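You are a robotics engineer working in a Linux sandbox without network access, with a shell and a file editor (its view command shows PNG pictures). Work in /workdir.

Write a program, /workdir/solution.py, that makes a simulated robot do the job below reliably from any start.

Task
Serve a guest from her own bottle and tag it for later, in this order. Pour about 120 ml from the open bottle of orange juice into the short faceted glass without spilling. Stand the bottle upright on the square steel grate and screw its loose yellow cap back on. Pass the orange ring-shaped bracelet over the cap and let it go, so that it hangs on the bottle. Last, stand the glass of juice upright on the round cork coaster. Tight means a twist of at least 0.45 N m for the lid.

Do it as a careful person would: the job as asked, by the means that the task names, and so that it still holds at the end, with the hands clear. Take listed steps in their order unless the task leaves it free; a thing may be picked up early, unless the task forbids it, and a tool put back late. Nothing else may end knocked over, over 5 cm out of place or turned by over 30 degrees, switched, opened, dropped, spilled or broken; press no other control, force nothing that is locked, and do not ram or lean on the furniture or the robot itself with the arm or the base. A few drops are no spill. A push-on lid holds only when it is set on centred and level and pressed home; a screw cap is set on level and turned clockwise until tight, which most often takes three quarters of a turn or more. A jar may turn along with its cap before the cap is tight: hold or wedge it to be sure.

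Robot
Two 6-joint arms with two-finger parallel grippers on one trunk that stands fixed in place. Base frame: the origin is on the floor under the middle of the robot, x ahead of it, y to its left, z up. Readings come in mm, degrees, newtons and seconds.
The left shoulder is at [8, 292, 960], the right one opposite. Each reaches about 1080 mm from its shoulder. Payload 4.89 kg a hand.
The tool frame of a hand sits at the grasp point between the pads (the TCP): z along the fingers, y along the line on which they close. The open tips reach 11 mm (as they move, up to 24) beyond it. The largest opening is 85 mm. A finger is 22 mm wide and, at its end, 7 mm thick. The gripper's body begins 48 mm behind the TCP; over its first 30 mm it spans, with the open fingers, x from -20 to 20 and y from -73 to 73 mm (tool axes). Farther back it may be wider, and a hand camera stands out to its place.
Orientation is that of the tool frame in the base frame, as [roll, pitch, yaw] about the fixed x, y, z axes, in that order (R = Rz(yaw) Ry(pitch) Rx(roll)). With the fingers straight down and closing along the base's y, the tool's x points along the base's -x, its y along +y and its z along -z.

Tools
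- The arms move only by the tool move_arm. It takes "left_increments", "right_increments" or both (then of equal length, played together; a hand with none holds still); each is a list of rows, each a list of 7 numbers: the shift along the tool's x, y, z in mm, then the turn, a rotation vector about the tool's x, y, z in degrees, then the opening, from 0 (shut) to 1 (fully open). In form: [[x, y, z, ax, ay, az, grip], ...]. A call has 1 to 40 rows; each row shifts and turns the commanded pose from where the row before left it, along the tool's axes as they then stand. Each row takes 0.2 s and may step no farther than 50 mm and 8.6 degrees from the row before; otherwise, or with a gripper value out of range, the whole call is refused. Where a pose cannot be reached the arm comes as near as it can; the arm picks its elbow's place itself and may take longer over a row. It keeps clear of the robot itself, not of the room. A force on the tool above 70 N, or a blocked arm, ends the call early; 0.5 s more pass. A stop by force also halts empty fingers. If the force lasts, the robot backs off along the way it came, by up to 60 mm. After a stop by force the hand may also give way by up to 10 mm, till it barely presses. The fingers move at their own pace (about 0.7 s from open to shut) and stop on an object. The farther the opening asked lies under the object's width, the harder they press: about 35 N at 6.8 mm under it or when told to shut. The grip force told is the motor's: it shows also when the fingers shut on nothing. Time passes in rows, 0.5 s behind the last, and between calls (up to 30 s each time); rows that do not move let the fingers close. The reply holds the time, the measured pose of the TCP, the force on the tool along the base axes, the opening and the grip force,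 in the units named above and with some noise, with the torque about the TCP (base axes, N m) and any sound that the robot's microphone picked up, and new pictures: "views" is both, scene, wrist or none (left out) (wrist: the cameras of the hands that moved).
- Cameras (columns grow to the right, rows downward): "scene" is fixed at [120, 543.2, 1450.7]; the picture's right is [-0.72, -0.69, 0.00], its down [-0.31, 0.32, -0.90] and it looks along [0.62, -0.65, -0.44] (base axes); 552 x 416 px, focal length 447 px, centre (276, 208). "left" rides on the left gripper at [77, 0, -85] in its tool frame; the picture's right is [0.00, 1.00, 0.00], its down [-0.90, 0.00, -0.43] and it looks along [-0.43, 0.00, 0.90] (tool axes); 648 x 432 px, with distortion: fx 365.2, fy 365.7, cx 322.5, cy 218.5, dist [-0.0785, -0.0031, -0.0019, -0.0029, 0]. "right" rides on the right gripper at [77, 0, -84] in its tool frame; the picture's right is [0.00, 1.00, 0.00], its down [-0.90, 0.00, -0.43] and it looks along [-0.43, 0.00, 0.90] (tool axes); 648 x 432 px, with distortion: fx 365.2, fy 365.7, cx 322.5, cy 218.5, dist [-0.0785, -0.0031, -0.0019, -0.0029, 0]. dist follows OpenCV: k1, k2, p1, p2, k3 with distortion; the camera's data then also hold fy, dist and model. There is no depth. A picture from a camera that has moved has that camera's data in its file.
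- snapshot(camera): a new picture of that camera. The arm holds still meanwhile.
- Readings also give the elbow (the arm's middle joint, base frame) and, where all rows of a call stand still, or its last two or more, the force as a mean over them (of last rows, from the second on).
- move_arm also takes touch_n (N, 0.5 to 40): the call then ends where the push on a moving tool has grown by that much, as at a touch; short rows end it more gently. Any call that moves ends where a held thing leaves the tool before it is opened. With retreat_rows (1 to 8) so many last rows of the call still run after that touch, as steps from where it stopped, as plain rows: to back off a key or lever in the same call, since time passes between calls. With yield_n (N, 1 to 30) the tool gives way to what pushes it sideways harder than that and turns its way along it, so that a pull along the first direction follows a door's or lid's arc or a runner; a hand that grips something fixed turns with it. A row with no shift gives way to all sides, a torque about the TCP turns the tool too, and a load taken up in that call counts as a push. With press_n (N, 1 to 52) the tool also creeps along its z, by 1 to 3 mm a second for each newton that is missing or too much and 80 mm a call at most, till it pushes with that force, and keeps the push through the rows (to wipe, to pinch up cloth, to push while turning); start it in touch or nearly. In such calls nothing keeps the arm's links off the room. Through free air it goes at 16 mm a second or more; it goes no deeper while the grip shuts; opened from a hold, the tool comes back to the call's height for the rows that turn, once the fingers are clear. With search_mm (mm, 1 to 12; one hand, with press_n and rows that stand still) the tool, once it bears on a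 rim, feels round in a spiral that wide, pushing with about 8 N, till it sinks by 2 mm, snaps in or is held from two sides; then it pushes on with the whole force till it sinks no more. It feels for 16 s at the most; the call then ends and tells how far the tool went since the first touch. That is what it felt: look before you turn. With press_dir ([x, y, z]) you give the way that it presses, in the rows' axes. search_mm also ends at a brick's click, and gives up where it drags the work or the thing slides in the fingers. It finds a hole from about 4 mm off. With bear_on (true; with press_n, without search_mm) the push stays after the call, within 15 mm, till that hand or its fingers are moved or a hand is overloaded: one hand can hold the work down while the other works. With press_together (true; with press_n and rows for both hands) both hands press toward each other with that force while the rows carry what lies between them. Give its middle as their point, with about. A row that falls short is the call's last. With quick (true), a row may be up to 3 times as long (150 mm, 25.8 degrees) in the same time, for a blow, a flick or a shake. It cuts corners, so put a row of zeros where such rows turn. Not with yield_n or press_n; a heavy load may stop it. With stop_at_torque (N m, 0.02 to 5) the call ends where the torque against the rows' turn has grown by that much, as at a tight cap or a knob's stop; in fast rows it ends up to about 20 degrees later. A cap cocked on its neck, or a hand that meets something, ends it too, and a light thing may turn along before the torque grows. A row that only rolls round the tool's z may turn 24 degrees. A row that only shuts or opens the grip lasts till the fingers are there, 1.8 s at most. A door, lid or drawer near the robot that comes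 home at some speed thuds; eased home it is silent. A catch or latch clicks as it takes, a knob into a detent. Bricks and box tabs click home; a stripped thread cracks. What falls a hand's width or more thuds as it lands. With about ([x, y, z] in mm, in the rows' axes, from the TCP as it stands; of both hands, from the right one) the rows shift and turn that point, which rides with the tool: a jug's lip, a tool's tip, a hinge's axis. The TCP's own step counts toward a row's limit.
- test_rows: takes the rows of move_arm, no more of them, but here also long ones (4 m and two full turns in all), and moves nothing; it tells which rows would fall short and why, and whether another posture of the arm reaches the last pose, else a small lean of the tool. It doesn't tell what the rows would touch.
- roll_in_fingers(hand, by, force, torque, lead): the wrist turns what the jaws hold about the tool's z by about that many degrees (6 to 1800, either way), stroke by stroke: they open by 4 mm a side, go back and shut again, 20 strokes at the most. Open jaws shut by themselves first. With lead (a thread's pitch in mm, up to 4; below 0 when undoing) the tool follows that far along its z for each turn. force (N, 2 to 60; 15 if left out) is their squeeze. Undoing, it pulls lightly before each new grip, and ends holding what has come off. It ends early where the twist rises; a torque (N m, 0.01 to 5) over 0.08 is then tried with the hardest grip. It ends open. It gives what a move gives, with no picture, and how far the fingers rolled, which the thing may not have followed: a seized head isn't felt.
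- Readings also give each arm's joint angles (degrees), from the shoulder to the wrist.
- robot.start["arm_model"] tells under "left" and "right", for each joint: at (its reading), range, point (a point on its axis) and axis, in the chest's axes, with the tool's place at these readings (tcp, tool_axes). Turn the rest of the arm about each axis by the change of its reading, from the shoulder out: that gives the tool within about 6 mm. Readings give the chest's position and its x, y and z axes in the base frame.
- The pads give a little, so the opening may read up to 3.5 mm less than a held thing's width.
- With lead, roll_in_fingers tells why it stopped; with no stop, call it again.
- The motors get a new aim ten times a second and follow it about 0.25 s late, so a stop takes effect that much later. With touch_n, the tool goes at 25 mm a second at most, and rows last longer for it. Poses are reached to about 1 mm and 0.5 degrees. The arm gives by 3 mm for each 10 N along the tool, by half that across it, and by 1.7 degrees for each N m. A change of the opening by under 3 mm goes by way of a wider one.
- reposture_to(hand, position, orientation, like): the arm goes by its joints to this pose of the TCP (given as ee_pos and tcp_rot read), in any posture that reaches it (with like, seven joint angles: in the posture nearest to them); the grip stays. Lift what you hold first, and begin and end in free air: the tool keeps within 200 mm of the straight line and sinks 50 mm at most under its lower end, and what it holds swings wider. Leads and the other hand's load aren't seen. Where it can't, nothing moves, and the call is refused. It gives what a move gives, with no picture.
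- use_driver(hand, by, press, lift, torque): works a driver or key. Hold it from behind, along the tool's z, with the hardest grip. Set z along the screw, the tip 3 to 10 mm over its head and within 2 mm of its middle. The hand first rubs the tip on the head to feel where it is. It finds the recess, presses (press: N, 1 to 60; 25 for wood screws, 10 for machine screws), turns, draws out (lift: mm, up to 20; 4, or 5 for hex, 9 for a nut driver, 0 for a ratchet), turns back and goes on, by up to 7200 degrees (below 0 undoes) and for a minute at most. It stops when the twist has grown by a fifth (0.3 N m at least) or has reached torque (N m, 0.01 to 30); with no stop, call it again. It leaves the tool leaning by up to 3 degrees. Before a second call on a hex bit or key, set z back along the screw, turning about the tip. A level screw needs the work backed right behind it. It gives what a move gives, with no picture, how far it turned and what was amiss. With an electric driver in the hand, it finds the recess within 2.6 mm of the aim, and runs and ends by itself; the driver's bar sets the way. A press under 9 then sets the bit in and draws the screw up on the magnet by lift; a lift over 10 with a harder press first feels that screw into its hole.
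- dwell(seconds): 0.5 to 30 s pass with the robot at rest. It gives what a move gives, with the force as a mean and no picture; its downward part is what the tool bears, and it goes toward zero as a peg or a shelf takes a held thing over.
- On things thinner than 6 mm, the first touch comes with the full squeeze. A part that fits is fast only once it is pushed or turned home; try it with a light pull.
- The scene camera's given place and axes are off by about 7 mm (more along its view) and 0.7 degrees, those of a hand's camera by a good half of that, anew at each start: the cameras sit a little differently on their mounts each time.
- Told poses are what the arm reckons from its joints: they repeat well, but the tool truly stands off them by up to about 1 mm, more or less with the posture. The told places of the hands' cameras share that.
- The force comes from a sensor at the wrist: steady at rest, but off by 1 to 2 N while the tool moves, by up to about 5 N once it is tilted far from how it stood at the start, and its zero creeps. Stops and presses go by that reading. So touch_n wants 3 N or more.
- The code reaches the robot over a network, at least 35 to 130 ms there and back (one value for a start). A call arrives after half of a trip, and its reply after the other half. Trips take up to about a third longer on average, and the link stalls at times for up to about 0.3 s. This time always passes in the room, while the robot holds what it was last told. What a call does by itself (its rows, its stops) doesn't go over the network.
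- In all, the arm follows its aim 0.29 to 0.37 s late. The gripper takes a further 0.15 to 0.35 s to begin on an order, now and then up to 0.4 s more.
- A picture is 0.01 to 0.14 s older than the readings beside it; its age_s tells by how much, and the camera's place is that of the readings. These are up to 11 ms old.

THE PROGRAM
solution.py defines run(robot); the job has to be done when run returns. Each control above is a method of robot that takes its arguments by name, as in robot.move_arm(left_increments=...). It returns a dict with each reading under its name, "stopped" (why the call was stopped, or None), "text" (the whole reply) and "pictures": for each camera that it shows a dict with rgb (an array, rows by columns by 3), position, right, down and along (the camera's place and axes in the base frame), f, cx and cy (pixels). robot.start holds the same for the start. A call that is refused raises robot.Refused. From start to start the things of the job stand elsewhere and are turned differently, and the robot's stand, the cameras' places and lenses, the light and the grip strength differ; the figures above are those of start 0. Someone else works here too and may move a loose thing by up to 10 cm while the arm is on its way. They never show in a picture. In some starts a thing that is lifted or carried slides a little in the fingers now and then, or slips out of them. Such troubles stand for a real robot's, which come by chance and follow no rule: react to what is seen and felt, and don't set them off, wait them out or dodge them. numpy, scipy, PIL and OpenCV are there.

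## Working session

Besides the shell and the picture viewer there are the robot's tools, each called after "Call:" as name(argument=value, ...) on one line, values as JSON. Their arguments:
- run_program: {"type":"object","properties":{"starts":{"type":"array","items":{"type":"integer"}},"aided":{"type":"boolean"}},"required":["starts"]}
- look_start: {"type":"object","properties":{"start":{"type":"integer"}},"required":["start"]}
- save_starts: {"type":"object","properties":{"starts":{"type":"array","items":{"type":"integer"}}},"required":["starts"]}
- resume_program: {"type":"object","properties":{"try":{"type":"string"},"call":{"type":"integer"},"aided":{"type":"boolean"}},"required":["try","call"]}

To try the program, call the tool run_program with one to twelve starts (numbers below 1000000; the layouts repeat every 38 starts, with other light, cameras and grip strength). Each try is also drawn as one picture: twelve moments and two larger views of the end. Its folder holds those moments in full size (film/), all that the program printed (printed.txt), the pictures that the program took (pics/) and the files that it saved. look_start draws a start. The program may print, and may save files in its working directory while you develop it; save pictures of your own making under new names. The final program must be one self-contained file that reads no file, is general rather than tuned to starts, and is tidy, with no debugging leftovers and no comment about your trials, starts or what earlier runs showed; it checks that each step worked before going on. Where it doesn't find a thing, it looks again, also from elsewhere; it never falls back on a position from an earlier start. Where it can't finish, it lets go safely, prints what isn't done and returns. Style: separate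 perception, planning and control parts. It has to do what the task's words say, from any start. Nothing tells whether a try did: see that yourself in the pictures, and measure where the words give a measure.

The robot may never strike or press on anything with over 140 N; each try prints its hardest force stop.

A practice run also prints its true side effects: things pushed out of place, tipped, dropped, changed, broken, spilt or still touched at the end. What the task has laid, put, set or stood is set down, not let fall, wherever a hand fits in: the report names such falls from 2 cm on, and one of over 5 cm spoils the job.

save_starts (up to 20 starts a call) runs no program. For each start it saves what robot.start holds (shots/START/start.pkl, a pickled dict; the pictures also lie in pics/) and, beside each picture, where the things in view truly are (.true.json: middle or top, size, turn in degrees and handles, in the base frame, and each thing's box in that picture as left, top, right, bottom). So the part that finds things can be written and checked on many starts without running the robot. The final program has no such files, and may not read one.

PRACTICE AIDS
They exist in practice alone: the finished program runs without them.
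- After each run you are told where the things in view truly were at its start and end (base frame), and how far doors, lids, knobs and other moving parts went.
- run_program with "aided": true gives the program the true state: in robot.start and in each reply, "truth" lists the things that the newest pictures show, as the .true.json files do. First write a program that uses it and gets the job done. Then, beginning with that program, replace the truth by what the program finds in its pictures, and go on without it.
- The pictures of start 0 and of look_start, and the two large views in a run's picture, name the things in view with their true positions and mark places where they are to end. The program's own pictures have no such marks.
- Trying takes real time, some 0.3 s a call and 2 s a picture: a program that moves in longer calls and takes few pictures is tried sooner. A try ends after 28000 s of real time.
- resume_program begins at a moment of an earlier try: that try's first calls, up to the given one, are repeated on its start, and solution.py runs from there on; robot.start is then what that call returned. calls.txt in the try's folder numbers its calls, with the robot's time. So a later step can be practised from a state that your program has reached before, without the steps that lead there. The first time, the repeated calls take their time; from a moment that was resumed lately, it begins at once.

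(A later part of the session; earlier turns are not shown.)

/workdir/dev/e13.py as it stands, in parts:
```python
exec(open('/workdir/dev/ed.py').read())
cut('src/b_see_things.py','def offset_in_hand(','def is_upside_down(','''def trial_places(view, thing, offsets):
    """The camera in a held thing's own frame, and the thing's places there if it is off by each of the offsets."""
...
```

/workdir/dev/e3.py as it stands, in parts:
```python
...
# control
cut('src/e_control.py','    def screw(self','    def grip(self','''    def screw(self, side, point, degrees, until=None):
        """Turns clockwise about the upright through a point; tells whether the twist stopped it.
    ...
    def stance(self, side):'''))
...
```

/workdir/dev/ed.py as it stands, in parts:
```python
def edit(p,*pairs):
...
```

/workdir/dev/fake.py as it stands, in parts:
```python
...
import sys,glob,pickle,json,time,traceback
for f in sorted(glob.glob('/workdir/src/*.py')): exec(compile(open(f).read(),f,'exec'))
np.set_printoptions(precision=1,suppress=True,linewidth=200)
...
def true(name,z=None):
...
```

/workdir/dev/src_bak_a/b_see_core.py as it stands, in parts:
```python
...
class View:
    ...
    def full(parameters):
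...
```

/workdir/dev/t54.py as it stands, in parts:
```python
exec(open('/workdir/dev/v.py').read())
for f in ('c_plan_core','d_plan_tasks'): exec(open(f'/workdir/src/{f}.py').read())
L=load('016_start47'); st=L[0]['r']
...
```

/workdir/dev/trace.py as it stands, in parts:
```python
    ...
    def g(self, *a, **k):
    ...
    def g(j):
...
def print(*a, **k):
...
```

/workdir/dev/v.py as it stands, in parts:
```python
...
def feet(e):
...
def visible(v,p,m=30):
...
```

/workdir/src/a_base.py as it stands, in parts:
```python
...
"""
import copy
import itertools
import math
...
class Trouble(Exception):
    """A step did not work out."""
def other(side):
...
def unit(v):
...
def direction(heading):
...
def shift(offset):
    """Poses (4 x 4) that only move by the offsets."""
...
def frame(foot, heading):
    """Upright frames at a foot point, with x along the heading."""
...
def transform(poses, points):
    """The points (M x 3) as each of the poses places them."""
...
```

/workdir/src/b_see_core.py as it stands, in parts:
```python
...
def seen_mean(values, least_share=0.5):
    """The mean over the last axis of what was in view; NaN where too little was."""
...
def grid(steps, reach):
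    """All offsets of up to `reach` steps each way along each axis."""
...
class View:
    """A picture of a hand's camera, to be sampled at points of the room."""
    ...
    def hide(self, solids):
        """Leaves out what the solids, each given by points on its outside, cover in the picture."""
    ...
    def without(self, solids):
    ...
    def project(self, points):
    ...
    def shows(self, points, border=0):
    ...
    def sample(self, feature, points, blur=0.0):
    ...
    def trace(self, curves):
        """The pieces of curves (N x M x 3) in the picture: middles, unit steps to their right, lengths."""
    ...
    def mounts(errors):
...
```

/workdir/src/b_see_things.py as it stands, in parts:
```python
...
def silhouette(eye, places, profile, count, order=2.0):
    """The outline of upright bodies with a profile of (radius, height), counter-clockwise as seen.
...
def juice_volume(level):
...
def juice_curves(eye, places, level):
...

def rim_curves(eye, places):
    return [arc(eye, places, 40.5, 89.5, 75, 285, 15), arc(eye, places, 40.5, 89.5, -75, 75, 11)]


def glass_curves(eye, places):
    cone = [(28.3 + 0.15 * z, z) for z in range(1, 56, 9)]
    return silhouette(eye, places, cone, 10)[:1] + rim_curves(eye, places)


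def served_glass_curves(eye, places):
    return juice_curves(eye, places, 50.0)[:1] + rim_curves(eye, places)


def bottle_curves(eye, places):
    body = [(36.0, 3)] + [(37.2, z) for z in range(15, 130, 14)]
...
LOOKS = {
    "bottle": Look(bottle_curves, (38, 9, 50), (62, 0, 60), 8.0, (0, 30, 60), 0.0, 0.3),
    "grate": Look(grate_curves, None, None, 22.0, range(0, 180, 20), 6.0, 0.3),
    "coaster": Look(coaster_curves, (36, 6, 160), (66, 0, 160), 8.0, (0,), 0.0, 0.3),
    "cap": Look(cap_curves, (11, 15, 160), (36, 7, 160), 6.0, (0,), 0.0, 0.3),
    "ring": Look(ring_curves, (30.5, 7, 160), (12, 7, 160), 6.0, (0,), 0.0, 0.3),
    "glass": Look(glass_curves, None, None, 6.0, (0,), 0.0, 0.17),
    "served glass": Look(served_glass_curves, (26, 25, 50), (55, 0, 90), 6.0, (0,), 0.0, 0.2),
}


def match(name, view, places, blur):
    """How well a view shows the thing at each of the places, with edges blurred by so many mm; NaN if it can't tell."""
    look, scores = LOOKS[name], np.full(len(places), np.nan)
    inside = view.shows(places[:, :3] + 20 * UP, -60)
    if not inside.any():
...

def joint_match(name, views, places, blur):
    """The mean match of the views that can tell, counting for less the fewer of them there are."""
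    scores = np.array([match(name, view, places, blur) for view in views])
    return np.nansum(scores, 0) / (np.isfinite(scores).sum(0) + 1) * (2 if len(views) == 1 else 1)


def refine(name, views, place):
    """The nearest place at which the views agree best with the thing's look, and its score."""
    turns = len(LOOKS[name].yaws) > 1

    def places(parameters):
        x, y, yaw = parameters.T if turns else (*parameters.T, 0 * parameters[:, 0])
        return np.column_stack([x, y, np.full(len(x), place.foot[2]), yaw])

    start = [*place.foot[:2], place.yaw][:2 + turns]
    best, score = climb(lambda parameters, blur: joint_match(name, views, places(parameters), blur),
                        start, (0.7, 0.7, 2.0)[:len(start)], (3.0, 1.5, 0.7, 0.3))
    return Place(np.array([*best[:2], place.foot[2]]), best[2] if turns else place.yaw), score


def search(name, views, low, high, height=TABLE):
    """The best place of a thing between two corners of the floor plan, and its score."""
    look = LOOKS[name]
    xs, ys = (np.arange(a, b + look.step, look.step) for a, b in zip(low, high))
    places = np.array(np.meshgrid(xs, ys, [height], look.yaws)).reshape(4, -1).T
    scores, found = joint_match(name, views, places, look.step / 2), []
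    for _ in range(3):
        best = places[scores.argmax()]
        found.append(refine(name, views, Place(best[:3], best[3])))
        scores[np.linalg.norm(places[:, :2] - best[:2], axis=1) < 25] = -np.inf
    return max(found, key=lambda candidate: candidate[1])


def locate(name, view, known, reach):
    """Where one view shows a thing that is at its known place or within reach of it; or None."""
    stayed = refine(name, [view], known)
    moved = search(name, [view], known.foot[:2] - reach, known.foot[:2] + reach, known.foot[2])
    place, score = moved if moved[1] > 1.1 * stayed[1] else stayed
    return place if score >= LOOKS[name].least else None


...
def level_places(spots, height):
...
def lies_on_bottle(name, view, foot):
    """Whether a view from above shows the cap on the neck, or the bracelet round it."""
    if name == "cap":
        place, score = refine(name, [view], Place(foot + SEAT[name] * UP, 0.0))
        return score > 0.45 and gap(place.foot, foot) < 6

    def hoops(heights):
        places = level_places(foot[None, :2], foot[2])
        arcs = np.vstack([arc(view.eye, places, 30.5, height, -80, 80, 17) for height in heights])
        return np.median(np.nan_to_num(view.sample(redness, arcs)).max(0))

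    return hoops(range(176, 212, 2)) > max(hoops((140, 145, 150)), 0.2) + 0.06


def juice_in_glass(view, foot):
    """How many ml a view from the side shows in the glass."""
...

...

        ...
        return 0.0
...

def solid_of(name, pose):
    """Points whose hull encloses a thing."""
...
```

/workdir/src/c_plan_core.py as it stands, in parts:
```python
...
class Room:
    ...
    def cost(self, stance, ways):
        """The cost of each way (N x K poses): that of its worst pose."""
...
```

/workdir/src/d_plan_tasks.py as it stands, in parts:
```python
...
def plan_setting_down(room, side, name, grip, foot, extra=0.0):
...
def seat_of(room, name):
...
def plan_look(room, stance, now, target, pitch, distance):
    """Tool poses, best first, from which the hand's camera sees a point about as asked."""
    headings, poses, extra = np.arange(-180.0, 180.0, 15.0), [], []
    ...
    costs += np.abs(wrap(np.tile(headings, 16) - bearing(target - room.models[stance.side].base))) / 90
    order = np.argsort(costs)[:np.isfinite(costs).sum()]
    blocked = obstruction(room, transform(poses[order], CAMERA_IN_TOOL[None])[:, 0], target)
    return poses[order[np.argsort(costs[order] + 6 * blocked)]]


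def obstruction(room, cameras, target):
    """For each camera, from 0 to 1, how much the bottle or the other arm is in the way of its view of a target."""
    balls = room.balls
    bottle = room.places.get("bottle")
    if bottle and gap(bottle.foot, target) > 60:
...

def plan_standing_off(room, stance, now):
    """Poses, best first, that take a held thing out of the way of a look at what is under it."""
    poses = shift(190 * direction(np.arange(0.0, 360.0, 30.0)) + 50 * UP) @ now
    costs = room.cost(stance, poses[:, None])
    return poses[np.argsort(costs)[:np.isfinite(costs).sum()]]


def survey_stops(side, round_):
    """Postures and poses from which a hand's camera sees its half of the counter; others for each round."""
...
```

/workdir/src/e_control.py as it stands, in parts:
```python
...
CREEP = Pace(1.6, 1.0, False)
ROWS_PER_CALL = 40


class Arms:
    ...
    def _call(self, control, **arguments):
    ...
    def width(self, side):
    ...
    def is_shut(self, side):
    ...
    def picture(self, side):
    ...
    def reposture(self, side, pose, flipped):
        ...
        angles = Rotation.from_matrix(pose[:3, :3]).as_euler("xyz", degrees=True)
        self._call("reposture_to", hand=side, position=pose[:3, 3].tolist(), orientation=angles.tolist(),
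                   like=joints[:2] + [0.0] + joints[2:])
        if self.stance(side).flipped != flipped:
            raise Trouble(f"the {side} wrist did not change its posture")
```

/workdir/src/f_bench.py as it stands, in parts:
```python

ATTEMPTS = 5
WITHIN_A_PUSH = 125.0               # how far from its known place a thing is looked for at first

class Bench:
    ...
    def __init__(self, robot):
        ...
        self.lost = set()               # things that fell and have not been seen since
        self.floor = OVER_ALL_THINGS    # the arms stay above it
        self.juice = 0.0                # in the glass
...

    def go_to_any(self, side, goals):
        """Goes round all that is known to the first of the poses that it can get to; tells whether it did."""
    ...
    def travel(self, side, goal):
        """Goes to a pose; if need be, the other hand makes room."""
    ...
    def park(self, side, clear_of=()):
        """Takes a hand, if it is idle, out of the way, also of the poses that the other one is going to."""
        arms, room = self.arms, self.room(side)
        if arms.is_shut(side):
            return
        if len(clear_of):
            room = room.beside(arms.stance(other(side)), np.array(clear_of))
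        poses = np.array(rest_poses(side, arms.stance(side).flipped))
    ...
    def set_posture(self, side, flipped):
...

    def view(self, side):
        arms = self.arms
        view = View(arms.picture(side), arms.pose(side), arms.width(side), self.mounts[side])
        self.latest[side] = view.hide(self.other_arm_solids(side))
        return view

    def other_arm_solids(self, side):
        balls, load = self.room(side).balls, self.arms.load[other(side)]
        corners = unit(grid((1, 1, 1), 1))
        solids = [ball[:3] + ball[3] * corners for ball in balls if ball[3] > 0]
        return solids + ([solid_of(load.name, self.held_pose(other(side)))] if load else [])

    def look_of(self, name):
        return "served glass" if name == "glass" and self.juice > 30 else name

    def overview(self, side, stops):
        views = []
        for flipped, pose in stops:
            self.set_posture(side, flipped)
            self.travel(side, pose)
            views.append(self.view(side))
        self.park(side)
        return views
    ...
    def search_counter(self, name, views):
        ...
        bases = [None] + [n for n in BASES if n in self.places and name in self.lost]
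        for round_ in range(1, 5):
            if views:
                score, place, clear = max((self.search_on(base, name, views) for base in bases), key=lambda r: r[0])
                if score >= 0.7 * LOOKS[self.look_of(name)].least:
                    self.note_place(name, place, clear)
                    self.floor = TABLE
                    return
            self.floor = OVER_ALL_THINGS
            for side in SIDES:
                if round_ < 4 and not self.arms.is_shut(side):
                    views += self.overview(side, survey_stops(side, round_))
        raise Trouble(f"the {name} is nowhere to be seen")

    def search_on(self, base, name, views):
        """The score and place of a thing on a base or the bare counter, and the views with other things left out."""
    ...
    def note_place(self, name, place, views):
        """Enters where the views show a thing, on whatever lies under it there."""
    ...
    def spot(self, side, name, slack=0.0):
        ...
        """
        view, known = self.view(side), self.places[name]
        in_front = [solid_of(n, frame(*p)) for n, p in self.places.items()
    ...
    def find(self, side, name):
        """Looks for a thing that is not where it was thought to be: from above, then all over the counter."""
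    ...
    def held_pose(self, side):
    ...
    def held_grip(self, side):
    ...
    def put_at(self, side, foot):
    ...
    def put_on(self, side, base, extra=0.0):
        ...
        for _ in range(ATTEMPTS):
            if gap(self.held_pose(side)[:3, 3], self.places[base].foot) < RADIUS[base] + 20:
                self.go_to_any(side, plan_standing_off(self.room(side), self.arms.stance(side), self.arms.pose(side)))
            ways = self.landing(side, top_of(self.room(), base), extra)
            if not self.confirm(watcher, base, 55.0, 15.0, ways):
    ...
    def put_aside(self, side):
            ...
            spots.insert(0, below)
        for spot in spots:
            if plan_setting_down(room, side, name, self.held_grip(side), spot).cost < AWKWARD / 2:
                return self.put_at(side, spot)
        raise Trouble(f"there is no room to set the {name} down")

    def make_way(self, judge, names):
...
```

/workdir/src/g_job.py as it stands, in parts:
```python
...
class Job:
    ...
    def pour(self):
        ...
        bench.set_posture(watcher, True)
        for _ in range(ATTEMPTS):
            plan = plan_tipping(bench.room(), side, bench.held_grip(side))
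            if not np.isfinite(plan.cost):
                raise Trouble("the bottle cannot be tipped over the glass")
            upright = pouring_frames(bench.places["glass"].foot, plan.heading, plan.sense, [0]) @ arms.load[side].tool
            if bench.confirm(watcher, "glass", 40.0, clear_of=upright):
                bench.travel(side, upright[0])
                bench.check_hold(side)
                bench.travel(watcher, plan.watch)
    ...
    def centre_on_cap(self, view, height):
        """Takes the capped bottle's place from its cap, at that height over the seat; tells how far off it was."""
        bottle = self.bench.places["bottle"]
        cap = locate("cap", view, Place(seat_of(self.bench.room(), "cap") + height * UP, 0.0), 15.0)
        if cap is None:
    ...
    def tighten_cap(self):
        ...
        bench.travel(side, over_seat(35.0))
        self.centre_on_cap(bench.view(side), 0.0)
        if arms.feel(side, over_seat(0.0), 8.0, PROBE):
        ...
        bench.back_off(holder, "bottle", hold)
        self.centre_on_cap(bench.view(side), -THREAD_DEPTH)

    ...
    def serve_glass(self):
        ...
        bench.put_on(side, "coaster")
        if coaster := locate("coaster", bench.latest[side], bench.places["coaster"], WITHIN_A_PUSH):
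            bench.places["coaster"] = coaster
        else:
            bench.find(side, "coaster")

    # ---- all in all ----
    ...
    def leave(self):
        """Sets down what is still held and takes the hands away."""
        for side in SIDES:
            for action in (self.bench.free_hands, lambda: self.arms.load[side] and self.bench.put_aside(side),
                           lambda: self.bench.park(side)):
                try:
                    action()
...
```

```bash
cd /workdir; cat dev/ed.py; cp -r src dev/src_bak_b; cat > dev/e14.py <<'E'
exec(open('/workdir/dev/ed.py').read())
import re
def sub(f,pairs):
    p='/workdir/src/'+f+'.py'; s=open(p).read()
    for a,b in pairs:
        assert s.count(a)==1,(f,s.count(a),a); s=s.replace(a,b)
    open(p,'w').write(s)
sub('b_see_things',[
('''def served_glass_curves(eye, places):
    return juice_curves(eye, places, 50.0)[:1] + rim_curves(eye, places)


''',''),
('''def rim_curves(eye, places):
    return [arc(eye, places, 40.5, 89.5, 75, 285, 15), arc(eye, places, 40.5, 89.5, -75, 75, 11)]


''',''),
('''    return silhouette(eye, places, cone, 10)[:1] + rim_curves(eye, places)
''','''    rim = [arc(eye, places, 40.5, 89.5, 75, 285, 15), arc(eye, places, 40.5, 89.5, -75, 75, 11)]
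    return silhouette(eye, places, cone, 10)[:1] + rim
'''),
('''    "served glass": Look(served_glass_curves, (26, 25, 50), (55, 0, 90), 6.0, (0,), 0.0, 0.2),
}


def match(name, view, places, blur):
    """How well a view shows the thing at each of the places, with edges blurred by so many mm; NaN if it can't tell."""
    look, scores = LOOKS[name], np.full(len(places), np.nan)
''','''}


def served_look(juice):
    """The look of the glass with so many ml in it: that of the juice."""
    levels = np.arange(GLASS_FLOOR, HEIGHT["glass"])
    level = np.interp(juice, [juice_volume(z) for z in levels], levels)
    return Look(lambda eye, places: juice_curves(eye, places, level),
                (26, (GLASS_FLOOR + level) / 2, 50), (55, 0, 90), 6.0, (0,), 0.0, 0.42)


def match(look, view, places, blur):
    """How well a view shows a thing at each of the places, with edges blurred by so many mm; NaN if it can't tell."""
    scores = np.full(len(places), np.nan)
'''),
('def joint_match(name, views','def joint_match(look, views'),
('np.array([match(name, view, places','np.array([match(look, view, places'),
('def refine(name, views, place):','def refine(look, views, place):'),
("agree best with the thing's look","agree best with a thing's look"),
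('turns = len(LOOKS[name].yaws) > 1','turns = len(look.yaws) > 1'),
('joint_match(name, views, places(parameters)','joint_match(look, views, places(parameters)'),
('def search(name, views','def search(look, views'),
('''    look = LOOKS[name]
    xs, ys''','''    xs, ys'''),
('joint_match(name, views, places, look.step','joint_match(look, views, places, look.step'),
('found.append(refine(name, views','found.append(refine(look, views'),
('def locate(name, view','def locate(look, view'),
('stayed = refine(name,','stayed = refine(look,'),
('moved = search(name,','moved = search(look,'),
('score >= LOOKS[name].least else None','score >= look.least else None'),
('place, score = refine(name, [view], Place(foot + SEAT','place, score = refine(LOOKS[name], [view], Place(foot + SEAT'),
('''def juice_in_glass(view, foot):''','''def shows_cork(view, foot):
    """Whether the near rim of the coaster is to be seen there, in front of the glass that stands on it."""
    places = level_places(foot[None, :2], foot[2])
    on, beside = (view.sample(warmth, arc(view.eye, places, radius, height, -80, 80, 33), 1.0)
                  for radius, height in ((42.0, HEIGHT["coaster"]), (64.0, 0.0)))
    return seen_mean(np.where(np.isfinite(on + beside), on - beside > 0.06, np.nan))[0] > 0.7


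def juice_in_glass(view, foot):'''),
])
sub('d_plan_tasks',[
('''    """Tool poses, best first, from which the hand's camera sees a point about as asked."""''',
 '''    """Tool poses, best first, from which the hand's camera sees a point about as asked, and how hidden it is."""'''),
('''    order = np.argsort(costs)[:np.isfinite(costs).sum()]
    blocked = obstruction(room, transform(poses[order], CAMERA_IN_TOOL[None])[:, 0], target)
    return poses[order[np.argsort(costs[order] + 6 * blocked)]]


def obstruction(room, cameras, target):
    """For each camera, from 0 to 1, how much the bottle or the other arm is in the way of its view of a target."""
    balls = room.balls
''','''    poses, costs = poses[np.isfinite(costs)], costs[np.isfinite(costs)]
    hidden = obstruction(room, poses, target)
    best = np.argsort(costs + 8 * hidden)[:8]
    return poses[best], hidden[best]


def obstruction(room, poses, target):
    """For each pose of a hand, from 0 to 1, how much the bottle or the other arm hides a target from its camera."""
    balls, cameras = room.balls, transform(poses, CAMERA_IN_TOOL[None])[:, 0]
'''),
('''def plan_standing_off(room, stance, now):
    """Poses, best first, that take a held thing out of the way of a look at what is under it."""
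    poses = shift(190 * direction(np.arange(0.0, 360.0, 30.0)) + 50 * UP) @ now
    costs = room.cost(stance, poses[:, None])
    return poses[np.argsort(costs)[:np.isfinite(costs).sum()]]
''','''def plan_standing_off(room, stance, now, looks, target):
    """Poses, best first, that take an arm out of the way of one of the other hand's looks at a target."""
    steps = np.vstack([reach * direction(np.arange(0.0, 360.0, 30.0)) for reach in (120.0, 220.0, 320.0)])
    poses = shift(steps + max(0.0, TABLE + 130 - now[2, 3]) * UP) @ now
    costs = room.cost(stance, poses[:, None]) + np.linalg.norm(steps, axis=1) / 200
    for i in np.flatnonzero(np.isfinite(costs)):
        hidden = obstruction(room.beside(stance, poses[i]), looks, target).min()
        costs[i] += 8 * hidden if hidden < 0.5 else np.inf
    return poses[np.argsort(costs)[:np.isfinite(costs).sum()]]
'''),
])
sub('e_control',[
('''        self._call("reposture_to", hand=side, position=pose[:3, 3].tolist(), orientation=angles.tolist(),
                   like=joints[:2] + [0.0] + joints[2:])
        if self.stance(side).flipped != flipped:
            raise Trouble(f"the {side} wrist did not change its posture")
''','''        for _ in range(ATTEMPTS):
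            with contextlib.suppress(Trouble):
                self._call("reposture_to", hand=side, position=pose[:3, 3].tolist(), orientation=angles.tolist(),
                           like=joints[:2] + [0.0] + joints[2:])
            if self.stance(side).flipped == flipped:
                return
        raise Trouble(f"the {side} wrist did not change its posture")
'''),
('ROWS_PER_CALL = 40\n','ROWS_PER_CALL = 40\nATTEMPTS = 5\n'),
])
sub('a_base',[('import copy\n','import contextlib\nimport copy\n')])
sub('f_bench',[
('ATTEMPTS = 5\n',''),
('''    def view(self, side):
        arms = self.arms
        view = View(arms.picture(side), arms.pose(side), arms.width(side), self.mounts[side])
        self.latest[side] = view.hide(self.other_arm_solids(side))
        return view

    def other_arm_solids(self, side):
        balls, load = self.room(side).balls, self.arms.load[other(side)]
        corners = unit(grid((1, 1, 1), 1))
        solids = [ball[:3] + ball[3] * corners for ball in balls if ball[3] > 0]
        return solids + ([solid_of(load.name, self.held_pose(other(side)))] if load else [])

    def look_of(self, name):
        return "served glass" if name == "glass" and self.juice > 30 else name

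    def overview(self, side, stops):
        views = []
        for flipped, pose in stops:
            self.set_posture(side, flipped)
            self.travel(side, pose)
            views.append(self.view(side))
''','''    def view(self, side, target=None):
        """A new view that leaves out the other arm, or as much of it as is nearer than a target."""
        arms, load = self.arms, self.arms.load[other(side)]
        view = View(arms.picture(side), arms.pose(side), arms.width(side), self.mounts[side])
        solids = [ball[:3] + ball[3] * unit(grid((1, 1, 1), 1)) for ball in self.room(side).balls if ball[3] > 0]
        solids += [solid_of(load.name, self.held_pose(other(side)))] if load else []
        depth = np.inf if target is None else np.linalg.norm(target - view.eye)
        self.latest[side] = view.hide(solid for solid in solids if cdist(solid, [view.eye]).min() < depth)
        return view

    def look_of(self, name):
        return served_look(self.juice) if name == "glass" and self.juice > 30 else LOOKS[name]

    def overview(self, side, stops):
        views = []
        self.park(other(side))
        for flipped, pose in stops:
            self.set_posture(side, flipped)
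            if self.go_to_any(side, [pose]):
                views.append(self.view(side))
'''),
('''        views = []
        self.park(SIDES[1])
        for side in SIDES:''','''        views = []
        for side in SIDES:'''),
('''        for round_ in range(1, 5):
            if views:
                score, place, clear = max((self.search_on(base, name, views) for base in bases), key=lambda r: r[0])
                if score >= 0.7 * LOOKS[self.look_of(name)].least:
                    self.note_place(name, place, clear)
                    self.floor = TABLE
                    return
            self.floor = OVER_ALL_THINGS
            for side in SIDES:
                if round_ < 4 and not self.arms.is_shut(side):
                    views += self.overview(side, survey_stops(side, round_))
        raise''','''        for round_ in range(1, 5):
            if views:
                score, place, clear = max((self.search_on(base, name, views) for base in bases), key=lambda r: r[0])
                if score >= 0.7 * self.look_of(name).least:
                    return self.note_place(name, place, clear)
            with self.keeping_high():
                for side in SIDES:
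                    if round_ < 4 and not self.arms.is_shut(side):
                        views += self.overview(side, survey_stops(side, round_))
        raise'''),
('''        for side in SIDES:
            own = self.overview(side, survey_stops(side, 0))
''','''        for side in SIDES:
            with self.keeping_high():
                own = self.overview(side, survey_stops(side, 0))
'''),
('self.floor = OVER_ALL_THINGS    # the arms stay above it','self.floor = TABLE              # the arms stay above it'),
('''    def go_to_any(self, side, goals):''','''    @contextlib.contextmanager
    def keeping_high(self):
        """Has the arms stay above all things while it is not known where one of them is."""
        self.floor = OVER_ALL_THINGS
        try:
            yield
        finally:
            self.floor = TABLE

    def go_to_any(self, side, goals):'''),
('view, known = self.view(side), self.places[name]','view, known = self.view(side, self.places[name].foot), self.places[name]'),
('''        arms, room = self.arms, self.room(side)
        if len(clear_of):
            room = room.beside(arms.stance(other(side)), np.array(clear_of))
        return self.go_to_any(side, plan_look(room, arms.stance(side), arms.pose(side), target, pitch, distance)[:6])
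''','''        arms, mate = self.arms, other(side)

        def looks(room):
            room = room.beside(arms.stance(mate), np.array(clear_of)) if len(clear_of) else room
            return plan_look(room, arms.stance(side), arms.pose(side), target, pitch, distance)

        poses, hidden = looks(self.room(side))
        if hidden[:1].min(initial=1.0) > 0.5 and (arms.load[mate] or not arms.is_shut(mate)):
            wanted, _ = looks(self.room())
            if len(wanted):
                self.go_to_any(mate, plan_standing_off(self.room(mate), arms.stance(mate), arms.pose(mate), wanted, target))
                poses, _ = looks(self.room(side))
        return self.go_to_any(side, poses)
'''),
('''            if gap(self.held_pose(side)[:3, 3], self.places[base].foot) < RADIUS[base] + 20:
                self.go_to_any(side, plan_standing_off(self.room(side), self.arms.stance(side), self.arms.pose(side)))
''',''),
('''        for spot in spots:
            if plan_setting_down(room, side, name, self.held_grip(side), spot).cost < AWKWARD / 2:
                return self.put_at(side, spot)
        raise Trouble(f"there is no room to set the {name} down")
''','''        for most, spot in itertools.product((AWKWARD / 2, np.inf), spots):
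            if plan_setting_down(room, side, name, self.held_grip(side), spot).cost < most:
                return self.put_at(side, spot)
        raise Trouble(f"there is no room to set the {name} down")
'''),
])
sub('g_job',[
('cap = locate("cap", view,','cap = locate(LOOKS["cap"], view,'),
('self.centre_on_cap(bench.view(side), 0.0)','self.centre_on_cap(bench.view(side, seat_of(bench.room(), "cap")), 0.0)'),
('self.centre_on_cap(bench.view(side), -THREAD_DEPTH)','self.centre_on_cap(bench.view(side, seat_of(bench.room(), "cap")), -THREAD_DEPTH)'),
('''        if coaster := locate("coaster", bench.latest[side], bench.places["coaster"], WITHIN_A_PUSH):
            bench.places["coaster"] = coaster
        else:
            bench.find(side, "coaster")
''','''        if not shows_cork(bench.latest[side], bench.places["coaster"].foot):
            bench.find(side, "coaster")
'''),
])
E
python dev/e14.py; cat dev/fake_extra.py; grep -n "locate\|search\|refine\|LOOKS\|plan_look" dev/fake.py dev/trace.py | cut -c1-170
```

```text
def edit(p,*pairs):
    p='/workdir/'+p; s=open(p).read()
    for a,b in pairs:
        assert s.count(a)==1,(p,a,s.count(a)); s=s.replace(a,b)
    open(p,'w').write(s)
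def cut(p,a,b,new):
    p='/workdir/'+p; s=open(p).read(); assert s.count(a)==1,(a,s.count(a)); i=s.index(a); j=s.index(b,i) if b else len(s)
    open(p,'w').write(s[:i]+new+s[j:])
def offset_in_hand(*a): return 0.0,0.6
def is_upside_down(view,thing): return (F.T['cap'][:3,2]@thing[:3,2])<0
def lies_on_bottle(name,view,foot): return name in F.on
def slide_in_hand(*a): return 0.0,True
dev/fake.py:80:def locate(name,view,known,reach):
dev/fake.py:82:def search(name,views,low,high,height=TABLE): return true(name,height),float(any(v.shows(true(name).foot) for v in views))
dev/fake.py:83:def refine(name,views,place): return true(name,place.foot[2]),0.6
dev/trace.py:18:_wrap(Bench, 'search_counter', lambda b, r, name, views: print(_t(b), 'found', name, b.places[name].foot, _err(b, name)))
dev/trace.py:77:    r = _lob(name, view, foot); p, s = refine(name, [view], Place(foot + SEAT[name] * UP, 0.0)); print('on bottle?', name, r, 'score %.2f off %.1f' % (s, 
```

```bash
cd /workdir; sed -n 55,125p dev/fake.py | cut -c1-220; cat > dev/t55.py <<'E'
exec(open('/workdir/dev/v.py').read())
import os
D=pickle.load(open('/workdir/dev/served.pkl','rb'))
def mk(d):
    p=dict(d['pic']); p['rgb']=cv2.imread(d['file'])[:,:,::-1]; return View(p,d['tool'],d['opening'],d['mount'])
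def frac(view,foot):
    places = level_places(foot[None, :2], foot[2])
    on, beside = (view.sample(warmth, arc(view.eye, places, radius, height, -80, 80, 33), 1.0) for radius, height in ((42.0, 6), (64.0, 0.0)))
    return seen_mean(np.where(np.isfinite(on + beside), on - beside > 0.06, np.nan))[0], np.nanmedian(on-beside)
rng=np.random.default_rng(0)
pos=[];neg=[];mv=[]
for d in D:
    v=mk(d); g=d['F']['glass'][0]
    if g[2]>903:
        c=d['F']['coaster'][0]
        r=np.array([frac(v,c+5*direction(a)) for a in np.arange(0,360,45.)]); pos.append(r[:,0].min()); print(d['run'],d['n'],'%.2f %.2f %.2f'%(frac(v,c)[0],r[:,0].min(),r[:,1].min()),end=' | ')
        mv.append(max(frac(v,c+40*direction(a))[0] for a in np.arange(0,360,45.)))
    else: neg.append(frac(v,g)[0])
print(); print('pos',np.sort(pos)); print('neg',np.nanmax(neg)); print('moved 40',np.nanmax(mv))
E
python dev/t55.py
```

```text
                if np.linalg.norm(P[:3,3]-near[n].foot)>170 and near[n].foot[2]<901 and p[0]<1080 and elbow_room(Room(s.M,s.places()),n,p)>25 and not (n=='glass' and s.ml):
                    s.push-=1; s.T[n][:3,3]=p; s.events.append('push '+n)
            c=row[6]*85
            if h and c>s.w[a]:
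                s.held[a]=None; n=h[0]
                if not any(s.held[b] and s.held[b][0]==n for b in SIDES) and n not in s.on:
                    T=s.T[n]; g=s.ground(n,T); up=HEIGHT[n]*(T[2,2]<0)
                    if T[2,3]-up-g>8: s.events.append('FALL %s %.0f'%(n,T[2,3]-g))
                    T[2,3]=g+up
                    if g>1000: s.on.add(n)
            if not s.held[a]:
                s.w[a]=c
                for n in WIDTH:
                    q=(np.linalg.inv(s.T[n])@P)[:3,3]
                    if c<WIDTH[n] and np.hypot(*q[:2])<22 and 0<q[2]+(20 if HEIGHT[n]<20 else 0)<HEIGHT[n]+(55 if HEIGHT[n]<20 else -30) and not (n=='ring' and n in s.on):
                        s.held[a]=(n,np.linalg.inv(P)@s.T[n]); s.w[a]=WIDTH[n]
        return s.reply()
    def dwell(s,seconds): s.t+=seconds; return s.reply()
    def snapshot(s,camera): s.t+=0.3; return {'pictures':{camera:s.start['pictures'][camera]}}
    def reposture_to(s,hand,position,orientation,like):
        P=shift(position); P[:3,:3]=Rotation.from_euler('xyz',orientation,degrees=True).as_matrix(); s.pose[hand]=P; s.flip[hand]=like[5]<0; s.t+=4; return s.reply()
def true(name,z=None):
    name=name.split()[-1]; T=F.T[name]; f=T[:3,3]+F.rng.normal(0,0.4,3)*[1,1,0]
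    if z is not None: f[2]=z
    return Place(f,bearing(T[:3,0]))
def locate(name,view,known,reach):
    p=true(name,known.foot[2]); return p if gap(p.foot,known.foot)<reach*1.2 and view.shows(true(name).foot+10*UP) else None
def search(name,views,low,high,height=TABLE): return true(name,height),float(any(v.shows(true(name).foot) for v in views))
def refine(name,views,place): return true(name,place.foot[2]),0.6
def find_collar(view,foot): p=true('bottle').foot; return p if gap(p,foot)<12 else None
def juice_in_glass(view,foot): return F.ml
def looks_the_same(a,b,name,foot): return gap(true(name).foot,foot)<16
def mount_from_pads(views,told): return told
def chip_yaw(views,foot): return true('ring').yaw
exec(open('/workdir/dev/fake_extra.py').read())
if __name__=='__main__':
    seed,push,drop=map(int,sys.argv[1:4]); ks=[int(a) for a in sys.argv[4:]] or range(38); P0=print
    for k in ks:
        F=Fake(k,seed,push,drop); out=[]; print=lambda *a:out.append(' '.join(map(str,a))); t=time.time()
        try: run(F)
        except Exception: out.append(traceback.format_exc()[-700:])
        ok=gap(F.T['bottle'][:3,3],F.T['grate'][:3,3])<10 and gap(F.T['glass'][:3,3],F.T['coaster'][:3,3])<10 and F.on=={'cap','ring'} and F.angle>280
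        P0(k,'ok' if ok else 'FAILED','ml %.0f t %.0f calls %d cpu %.0f'%(F.ml,F.t,F.calls,time.time()-t),F.events[:6] or '',out[:5] or '',flush=True)
012_start20 217 1.00 1.00 0.29 | 012_start3 199 1.00 1.00 0.27 | 012_start8 203 1.00 1.00 0.29 | 015_start38 242 1.00 1.00 0.29 | 015_start43 219 1.00 1.00 0.27 | 015_start45 254 1.00 1.00 0.27 | 015_start51 216 1.00 1.00 0.28 | 015_start52 216 1.00 1.00 0.28 | 015_start57 225 1.00 1.00 0.26 | 015_start72 240 1.00 1.00 0.27 | 016_start44 249 1.00 1.00 0.29 | 016_start49 241 1.00 1.00 0.28 | 016_start54 190 1.00 1.00 0.27 | 016_start55 231 1.00 1.00 0.27 | 016_start55 233 1.00 1.00 0.27 | 016_start55 235 1.00 1.00 0.26 | 016_start55 238 1.00 1.00 0.27 | 016_start55 241 1.00 1.00 0.26 | 016_start55 243 1.00 1.00 0.26 | 016_start55 252 1.00 1.00 0.27 | 016_start55 254 1.00 1.00 0.27 | 016_start56 207 1.00 0.94 0.23 | 016_start59 230 1.00 1.00 0.28 | 016_start77 249 1.00 1.00 0.27 | 
pos [0.939 1.    1.    1.    1.    1.    1.    1.    1.    1.    1.    1.    1.    1.    1.    1.    1.    1.    1.    1.    1.    1.    1.    1.   ]
neg 0.36363636363636365
moved 40 0.8181818181818182
```

```bash
cd /workdir; sed -i 's/on - beside > 0.06/on - beside > 0.12/' dev/t55.py src/b_see_things.py; sed -i 's/np.nan))\[0\] > 0.7$/np.nan))[0] > 0.75/' src/b_see_things.py; python dev/t55.py | tail -3
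python - <<'E'
exec(open('/workdir/dev/ed.py').read())
edit('dev/fake.py',("    name=name.split()[-1]; T=F.T[name]","    name=name if isinstance(name,str) else next((k for k,l in LOOKS.items() if l is name),'glass'); T=F.T[name]"))
edit('dev/trace.py',("p, s = refine(name, [view]","p, s = refine(LOOKS[name], [view]"))
open('/workdir/dev/fake_extra.py','a').write("def shows_cork(view,foot): return gap(true('coaster').foot,foot)<20\n")
E
cat > dev/t56.py <<'E'
exec(open('/workdir/dev/v.py').read())
import os
out=[]
for run in sys.argv[1:]:
    L=load(run); st=[e for e in L if e.get('what')=='state']; 
    t0=[e['n'] for e in st if e['step']=='stand_bottle']; t1=[e['n'] for e in st if e['step']=='serve_glass']
    if not t0 or not t1: continue
    look=served_look(st[-1]['juice'])
    for v in views(run):
        if not (t0[0]<v.e['n']<t1[0]) or 'glass' not in v.e['truth'] or v.e['n']%2: continue
        F=feet(v.e); g=F['glass']
        if not visible(v,g.foot+30*UP): continue
        so=[solid_of(n,frame(*p)) for n,p in F.items() if n=='bottle' and gap(p.foot,v.eye)<gap(g.foot,v.eye)+20]
        v=v.without(so)
        if not visible(v,g.foot+30*UP): continue
        p,s=search(look,[v],g.foot[:2]-125,g.foot[:2]+125)
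        q,f=search(look,[v.without([solid_of('glass',frame(*g))])],g.foot[:2]-300,g.foot[:2]+300)
        d=v.eye-g.foot
        print(run[4:],v.e['n'],'d %d pitch %d'%(np.linalg.norm(d),np.degrees(np.arcsin(d[2]/np.linalg.norm(d)))),'s %.2f err %.1f  false %.2f'%(s,gap(p.foot,g.foot),f),min(F,key=lambda n:gap(F[n].foot,q.foot)) if f>0.3 else '')
E
python dev/t56.py 016_start{44,47,49,54,55,56,59,77} 015_start{38,43}
```

```text
pos [0.697 1.    1.    1.    1.    1.    1.    1.    1.    1.    1.    1.    1.    1.    1.    1.    1.    1.    1.    1.    1.    1.    1.    1.   ]
neg 0.18181818181818182
moved 40 0.7878787878787878
start44 104 d 494 pitch 35 s 0.71 err 6.0  false 0.29 
start44 112 d 455 pitch 30 s 0.61 err 1.2  false 0.16 
start44 176 d 478 pitch 50 s 0.70 err 0.9  false 0.17 
start44 178 d 458 pitch 48 s 0.70 err 1.4  false 0.17 
start44 188 d 504 pitch 28 s 0.60 err 5.5  false 0.19 
start44 190 d 436 pitch 25 s 0.53 err 5.6  false 0.18 
start44 212 d 586 pitch 13 s 0.66 err 9.8  false 0.22 
start47 148 d 487 pitch 55 s 0.72 err 1.8  false 0.40 coaster
start47 156 d 441 pitch 32 s 0.68 err 3.6  false 0.11 
start47 162 d 322 pitch 36 s 0.33 err 4.2  false 0.04 
start47 164 d 423 pitch 65 s 0.61 err 2.0  false 0.40 coaster
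start47 182 d 338 pitch 27 s 0.53 err 4.5  false 0.32 ring
start47 192 d 453 pitch 53 s 0.72 err 1.8  false 0.20 
start49 144 d 675 pitch 20 s 0.69 err 7.5  false 0.21 
start49 150 d 554 pitch 19 s 0.54 err 4.2  false 0.24 
start49 168 d 553 pitch 19 s 0.58 err 3.0  false 0.06 
start49 186 d 553 pitch 19 s 0.57 err 7.0  false 0.08 
start54 100 d 425 pitch 40 s 0.70 err 2.1  false 0.27 
start55 128 d 432 pitch 39 s 0.73 err 0.6  false 0.39 bottle
start55 136 d 486 pitch 28 s 0.61 err 7.5  false 0.14 
start55 152 d 488 pitch 48 s 0.66 err 5.0  false 0.17 
start55 154 d 474 pitch 45 s 0.57 err 4.2  false 0.15 
start56 116 d 487 pitch 29 s 0.70 err 2.5  false 0.07 
start56 118 d 487 pitch 29 s 0.69 err 3.0  false 0.28 
start56 136 d 534 pitch 42 s 0.61 err 5.2  false 0.18 
start56 170 d 569 pitch 43 s 0.71 err 5.7  false 0.19 
start56 182 d 519 pitch 52 s 0.69 err 3.1  false 0.19 
start59 122 d 406 pitch 35 s 0.38 err 2.0  false 0.10 
start59 144 d 521 pitch 50 s 0.73 err 3.5  false 0.32 ring
start59 182 d 448 pitch 54 s 0.70 err 2.0  false 0.18 
start77 152 d 253 pitch 45 s 0.59 err 2.4  false 0.32 grate
start77 172 d 468 pitch 63 s 0.66 err 2.2  false 0.43 coaster
start77 224 d 467 pitch 64 s 0.30 err 36.2  false 0.41 coaster
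start38 144 d 568 pitch 24 s 0.72 err 6.1  false 0.10 
start38 170 d 568 pitch 24 s 0.72 err 6.2  false 0.10 
start38 206 d 596 pitch 40 s 0.72 err 3.7  false 0.22 
start43 110 d 502 pitch 33 s 0.64 err 2.3  false 0.29 
start43 120 d 560 pitch 25 s 0.71 err 5.4  false 0.15 
start43 186 d 527 pitch 52 s 0.69 err 2.7  false 0.42 coaster
```

```bash
cd /workdir; sed -i 's/on - beside > 0.12/on - beside > 0.08/; s/np.nan))\[0\] > 0.75$/np.nan))[0] > 0.7/; s/6.0, (0,), 0.0, 0.42)/6.0, (0,), 0.0, 0.45)/' src/b_see_things.py
cat >> dev/fake_extra.py <<'E'
def _nm(look): return next((k for k,l in LOOKS.items() if l is look),'glass')
def share(look,view):
    n=_nm(look); pts=true(n).foot+min(RADIUS[n],68)*direction(np.arange(0,360,20.))+min(HEIGHT[n]/2,50)*UP
    u,w=view.project(pts); ok=view.shows(pts,1)
    return np.mean([o and not view.hidden[int(b),int(a)] for o,a,b in zip(ok,u,w)])
_locate=locate
def locate(look,view,known,reach):
    s=share(look,view)
    if s<0.7 and known.foot[2]<1000: F.events.append('hidden %s %.1f'%(_nm(look),s))
    return _locate(look,view,known,reach) if s>0.55 or known.foot[2]>1000 else None
def search(look,views,low,high,height=TABLE): return true(look,height),float(any(share(look,v)>0.55 for v in views))
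E
cat > dev/fk.sh <<'E'
cd /workdir; python dev/fake.py $1 $2 $3 $(seq 0 18) > dev/f0.txt 2>&1 &
python dev/fake.py $1 $2 $3 $(seq 19 37) > dev/f1.txt 2>&1; wait
cat dev/f0.txt dev/f1.txt | grep -c " ok "; cat dev/f0.txt dev/f1.txt | grep -v "^[0-9]* ok .*cpu [0-9]* *$" | cut -c1-${4:-260}
E
bash dev/fk.sh 1 0 0
```

```text
38
9 ok ml 121 t 326 calls 133 cpu 7 ['hidden coaster 0.3'] 
10 ok ml 121 t 327 calls 131 cpu 7 ['hidden coaster 0.7'] 
13 ok ml 121 t 322 calls 128 cpu 7 ['hidden coaster 0.2'] 
17 ok ml 121 t 349 calls 139 cpu 9 ['hidden coaster 0.0'] 
32 ok ml 121 t 484 calls 198 cpu 13  ['Setback: the cap is nowhere to be seen.']
```

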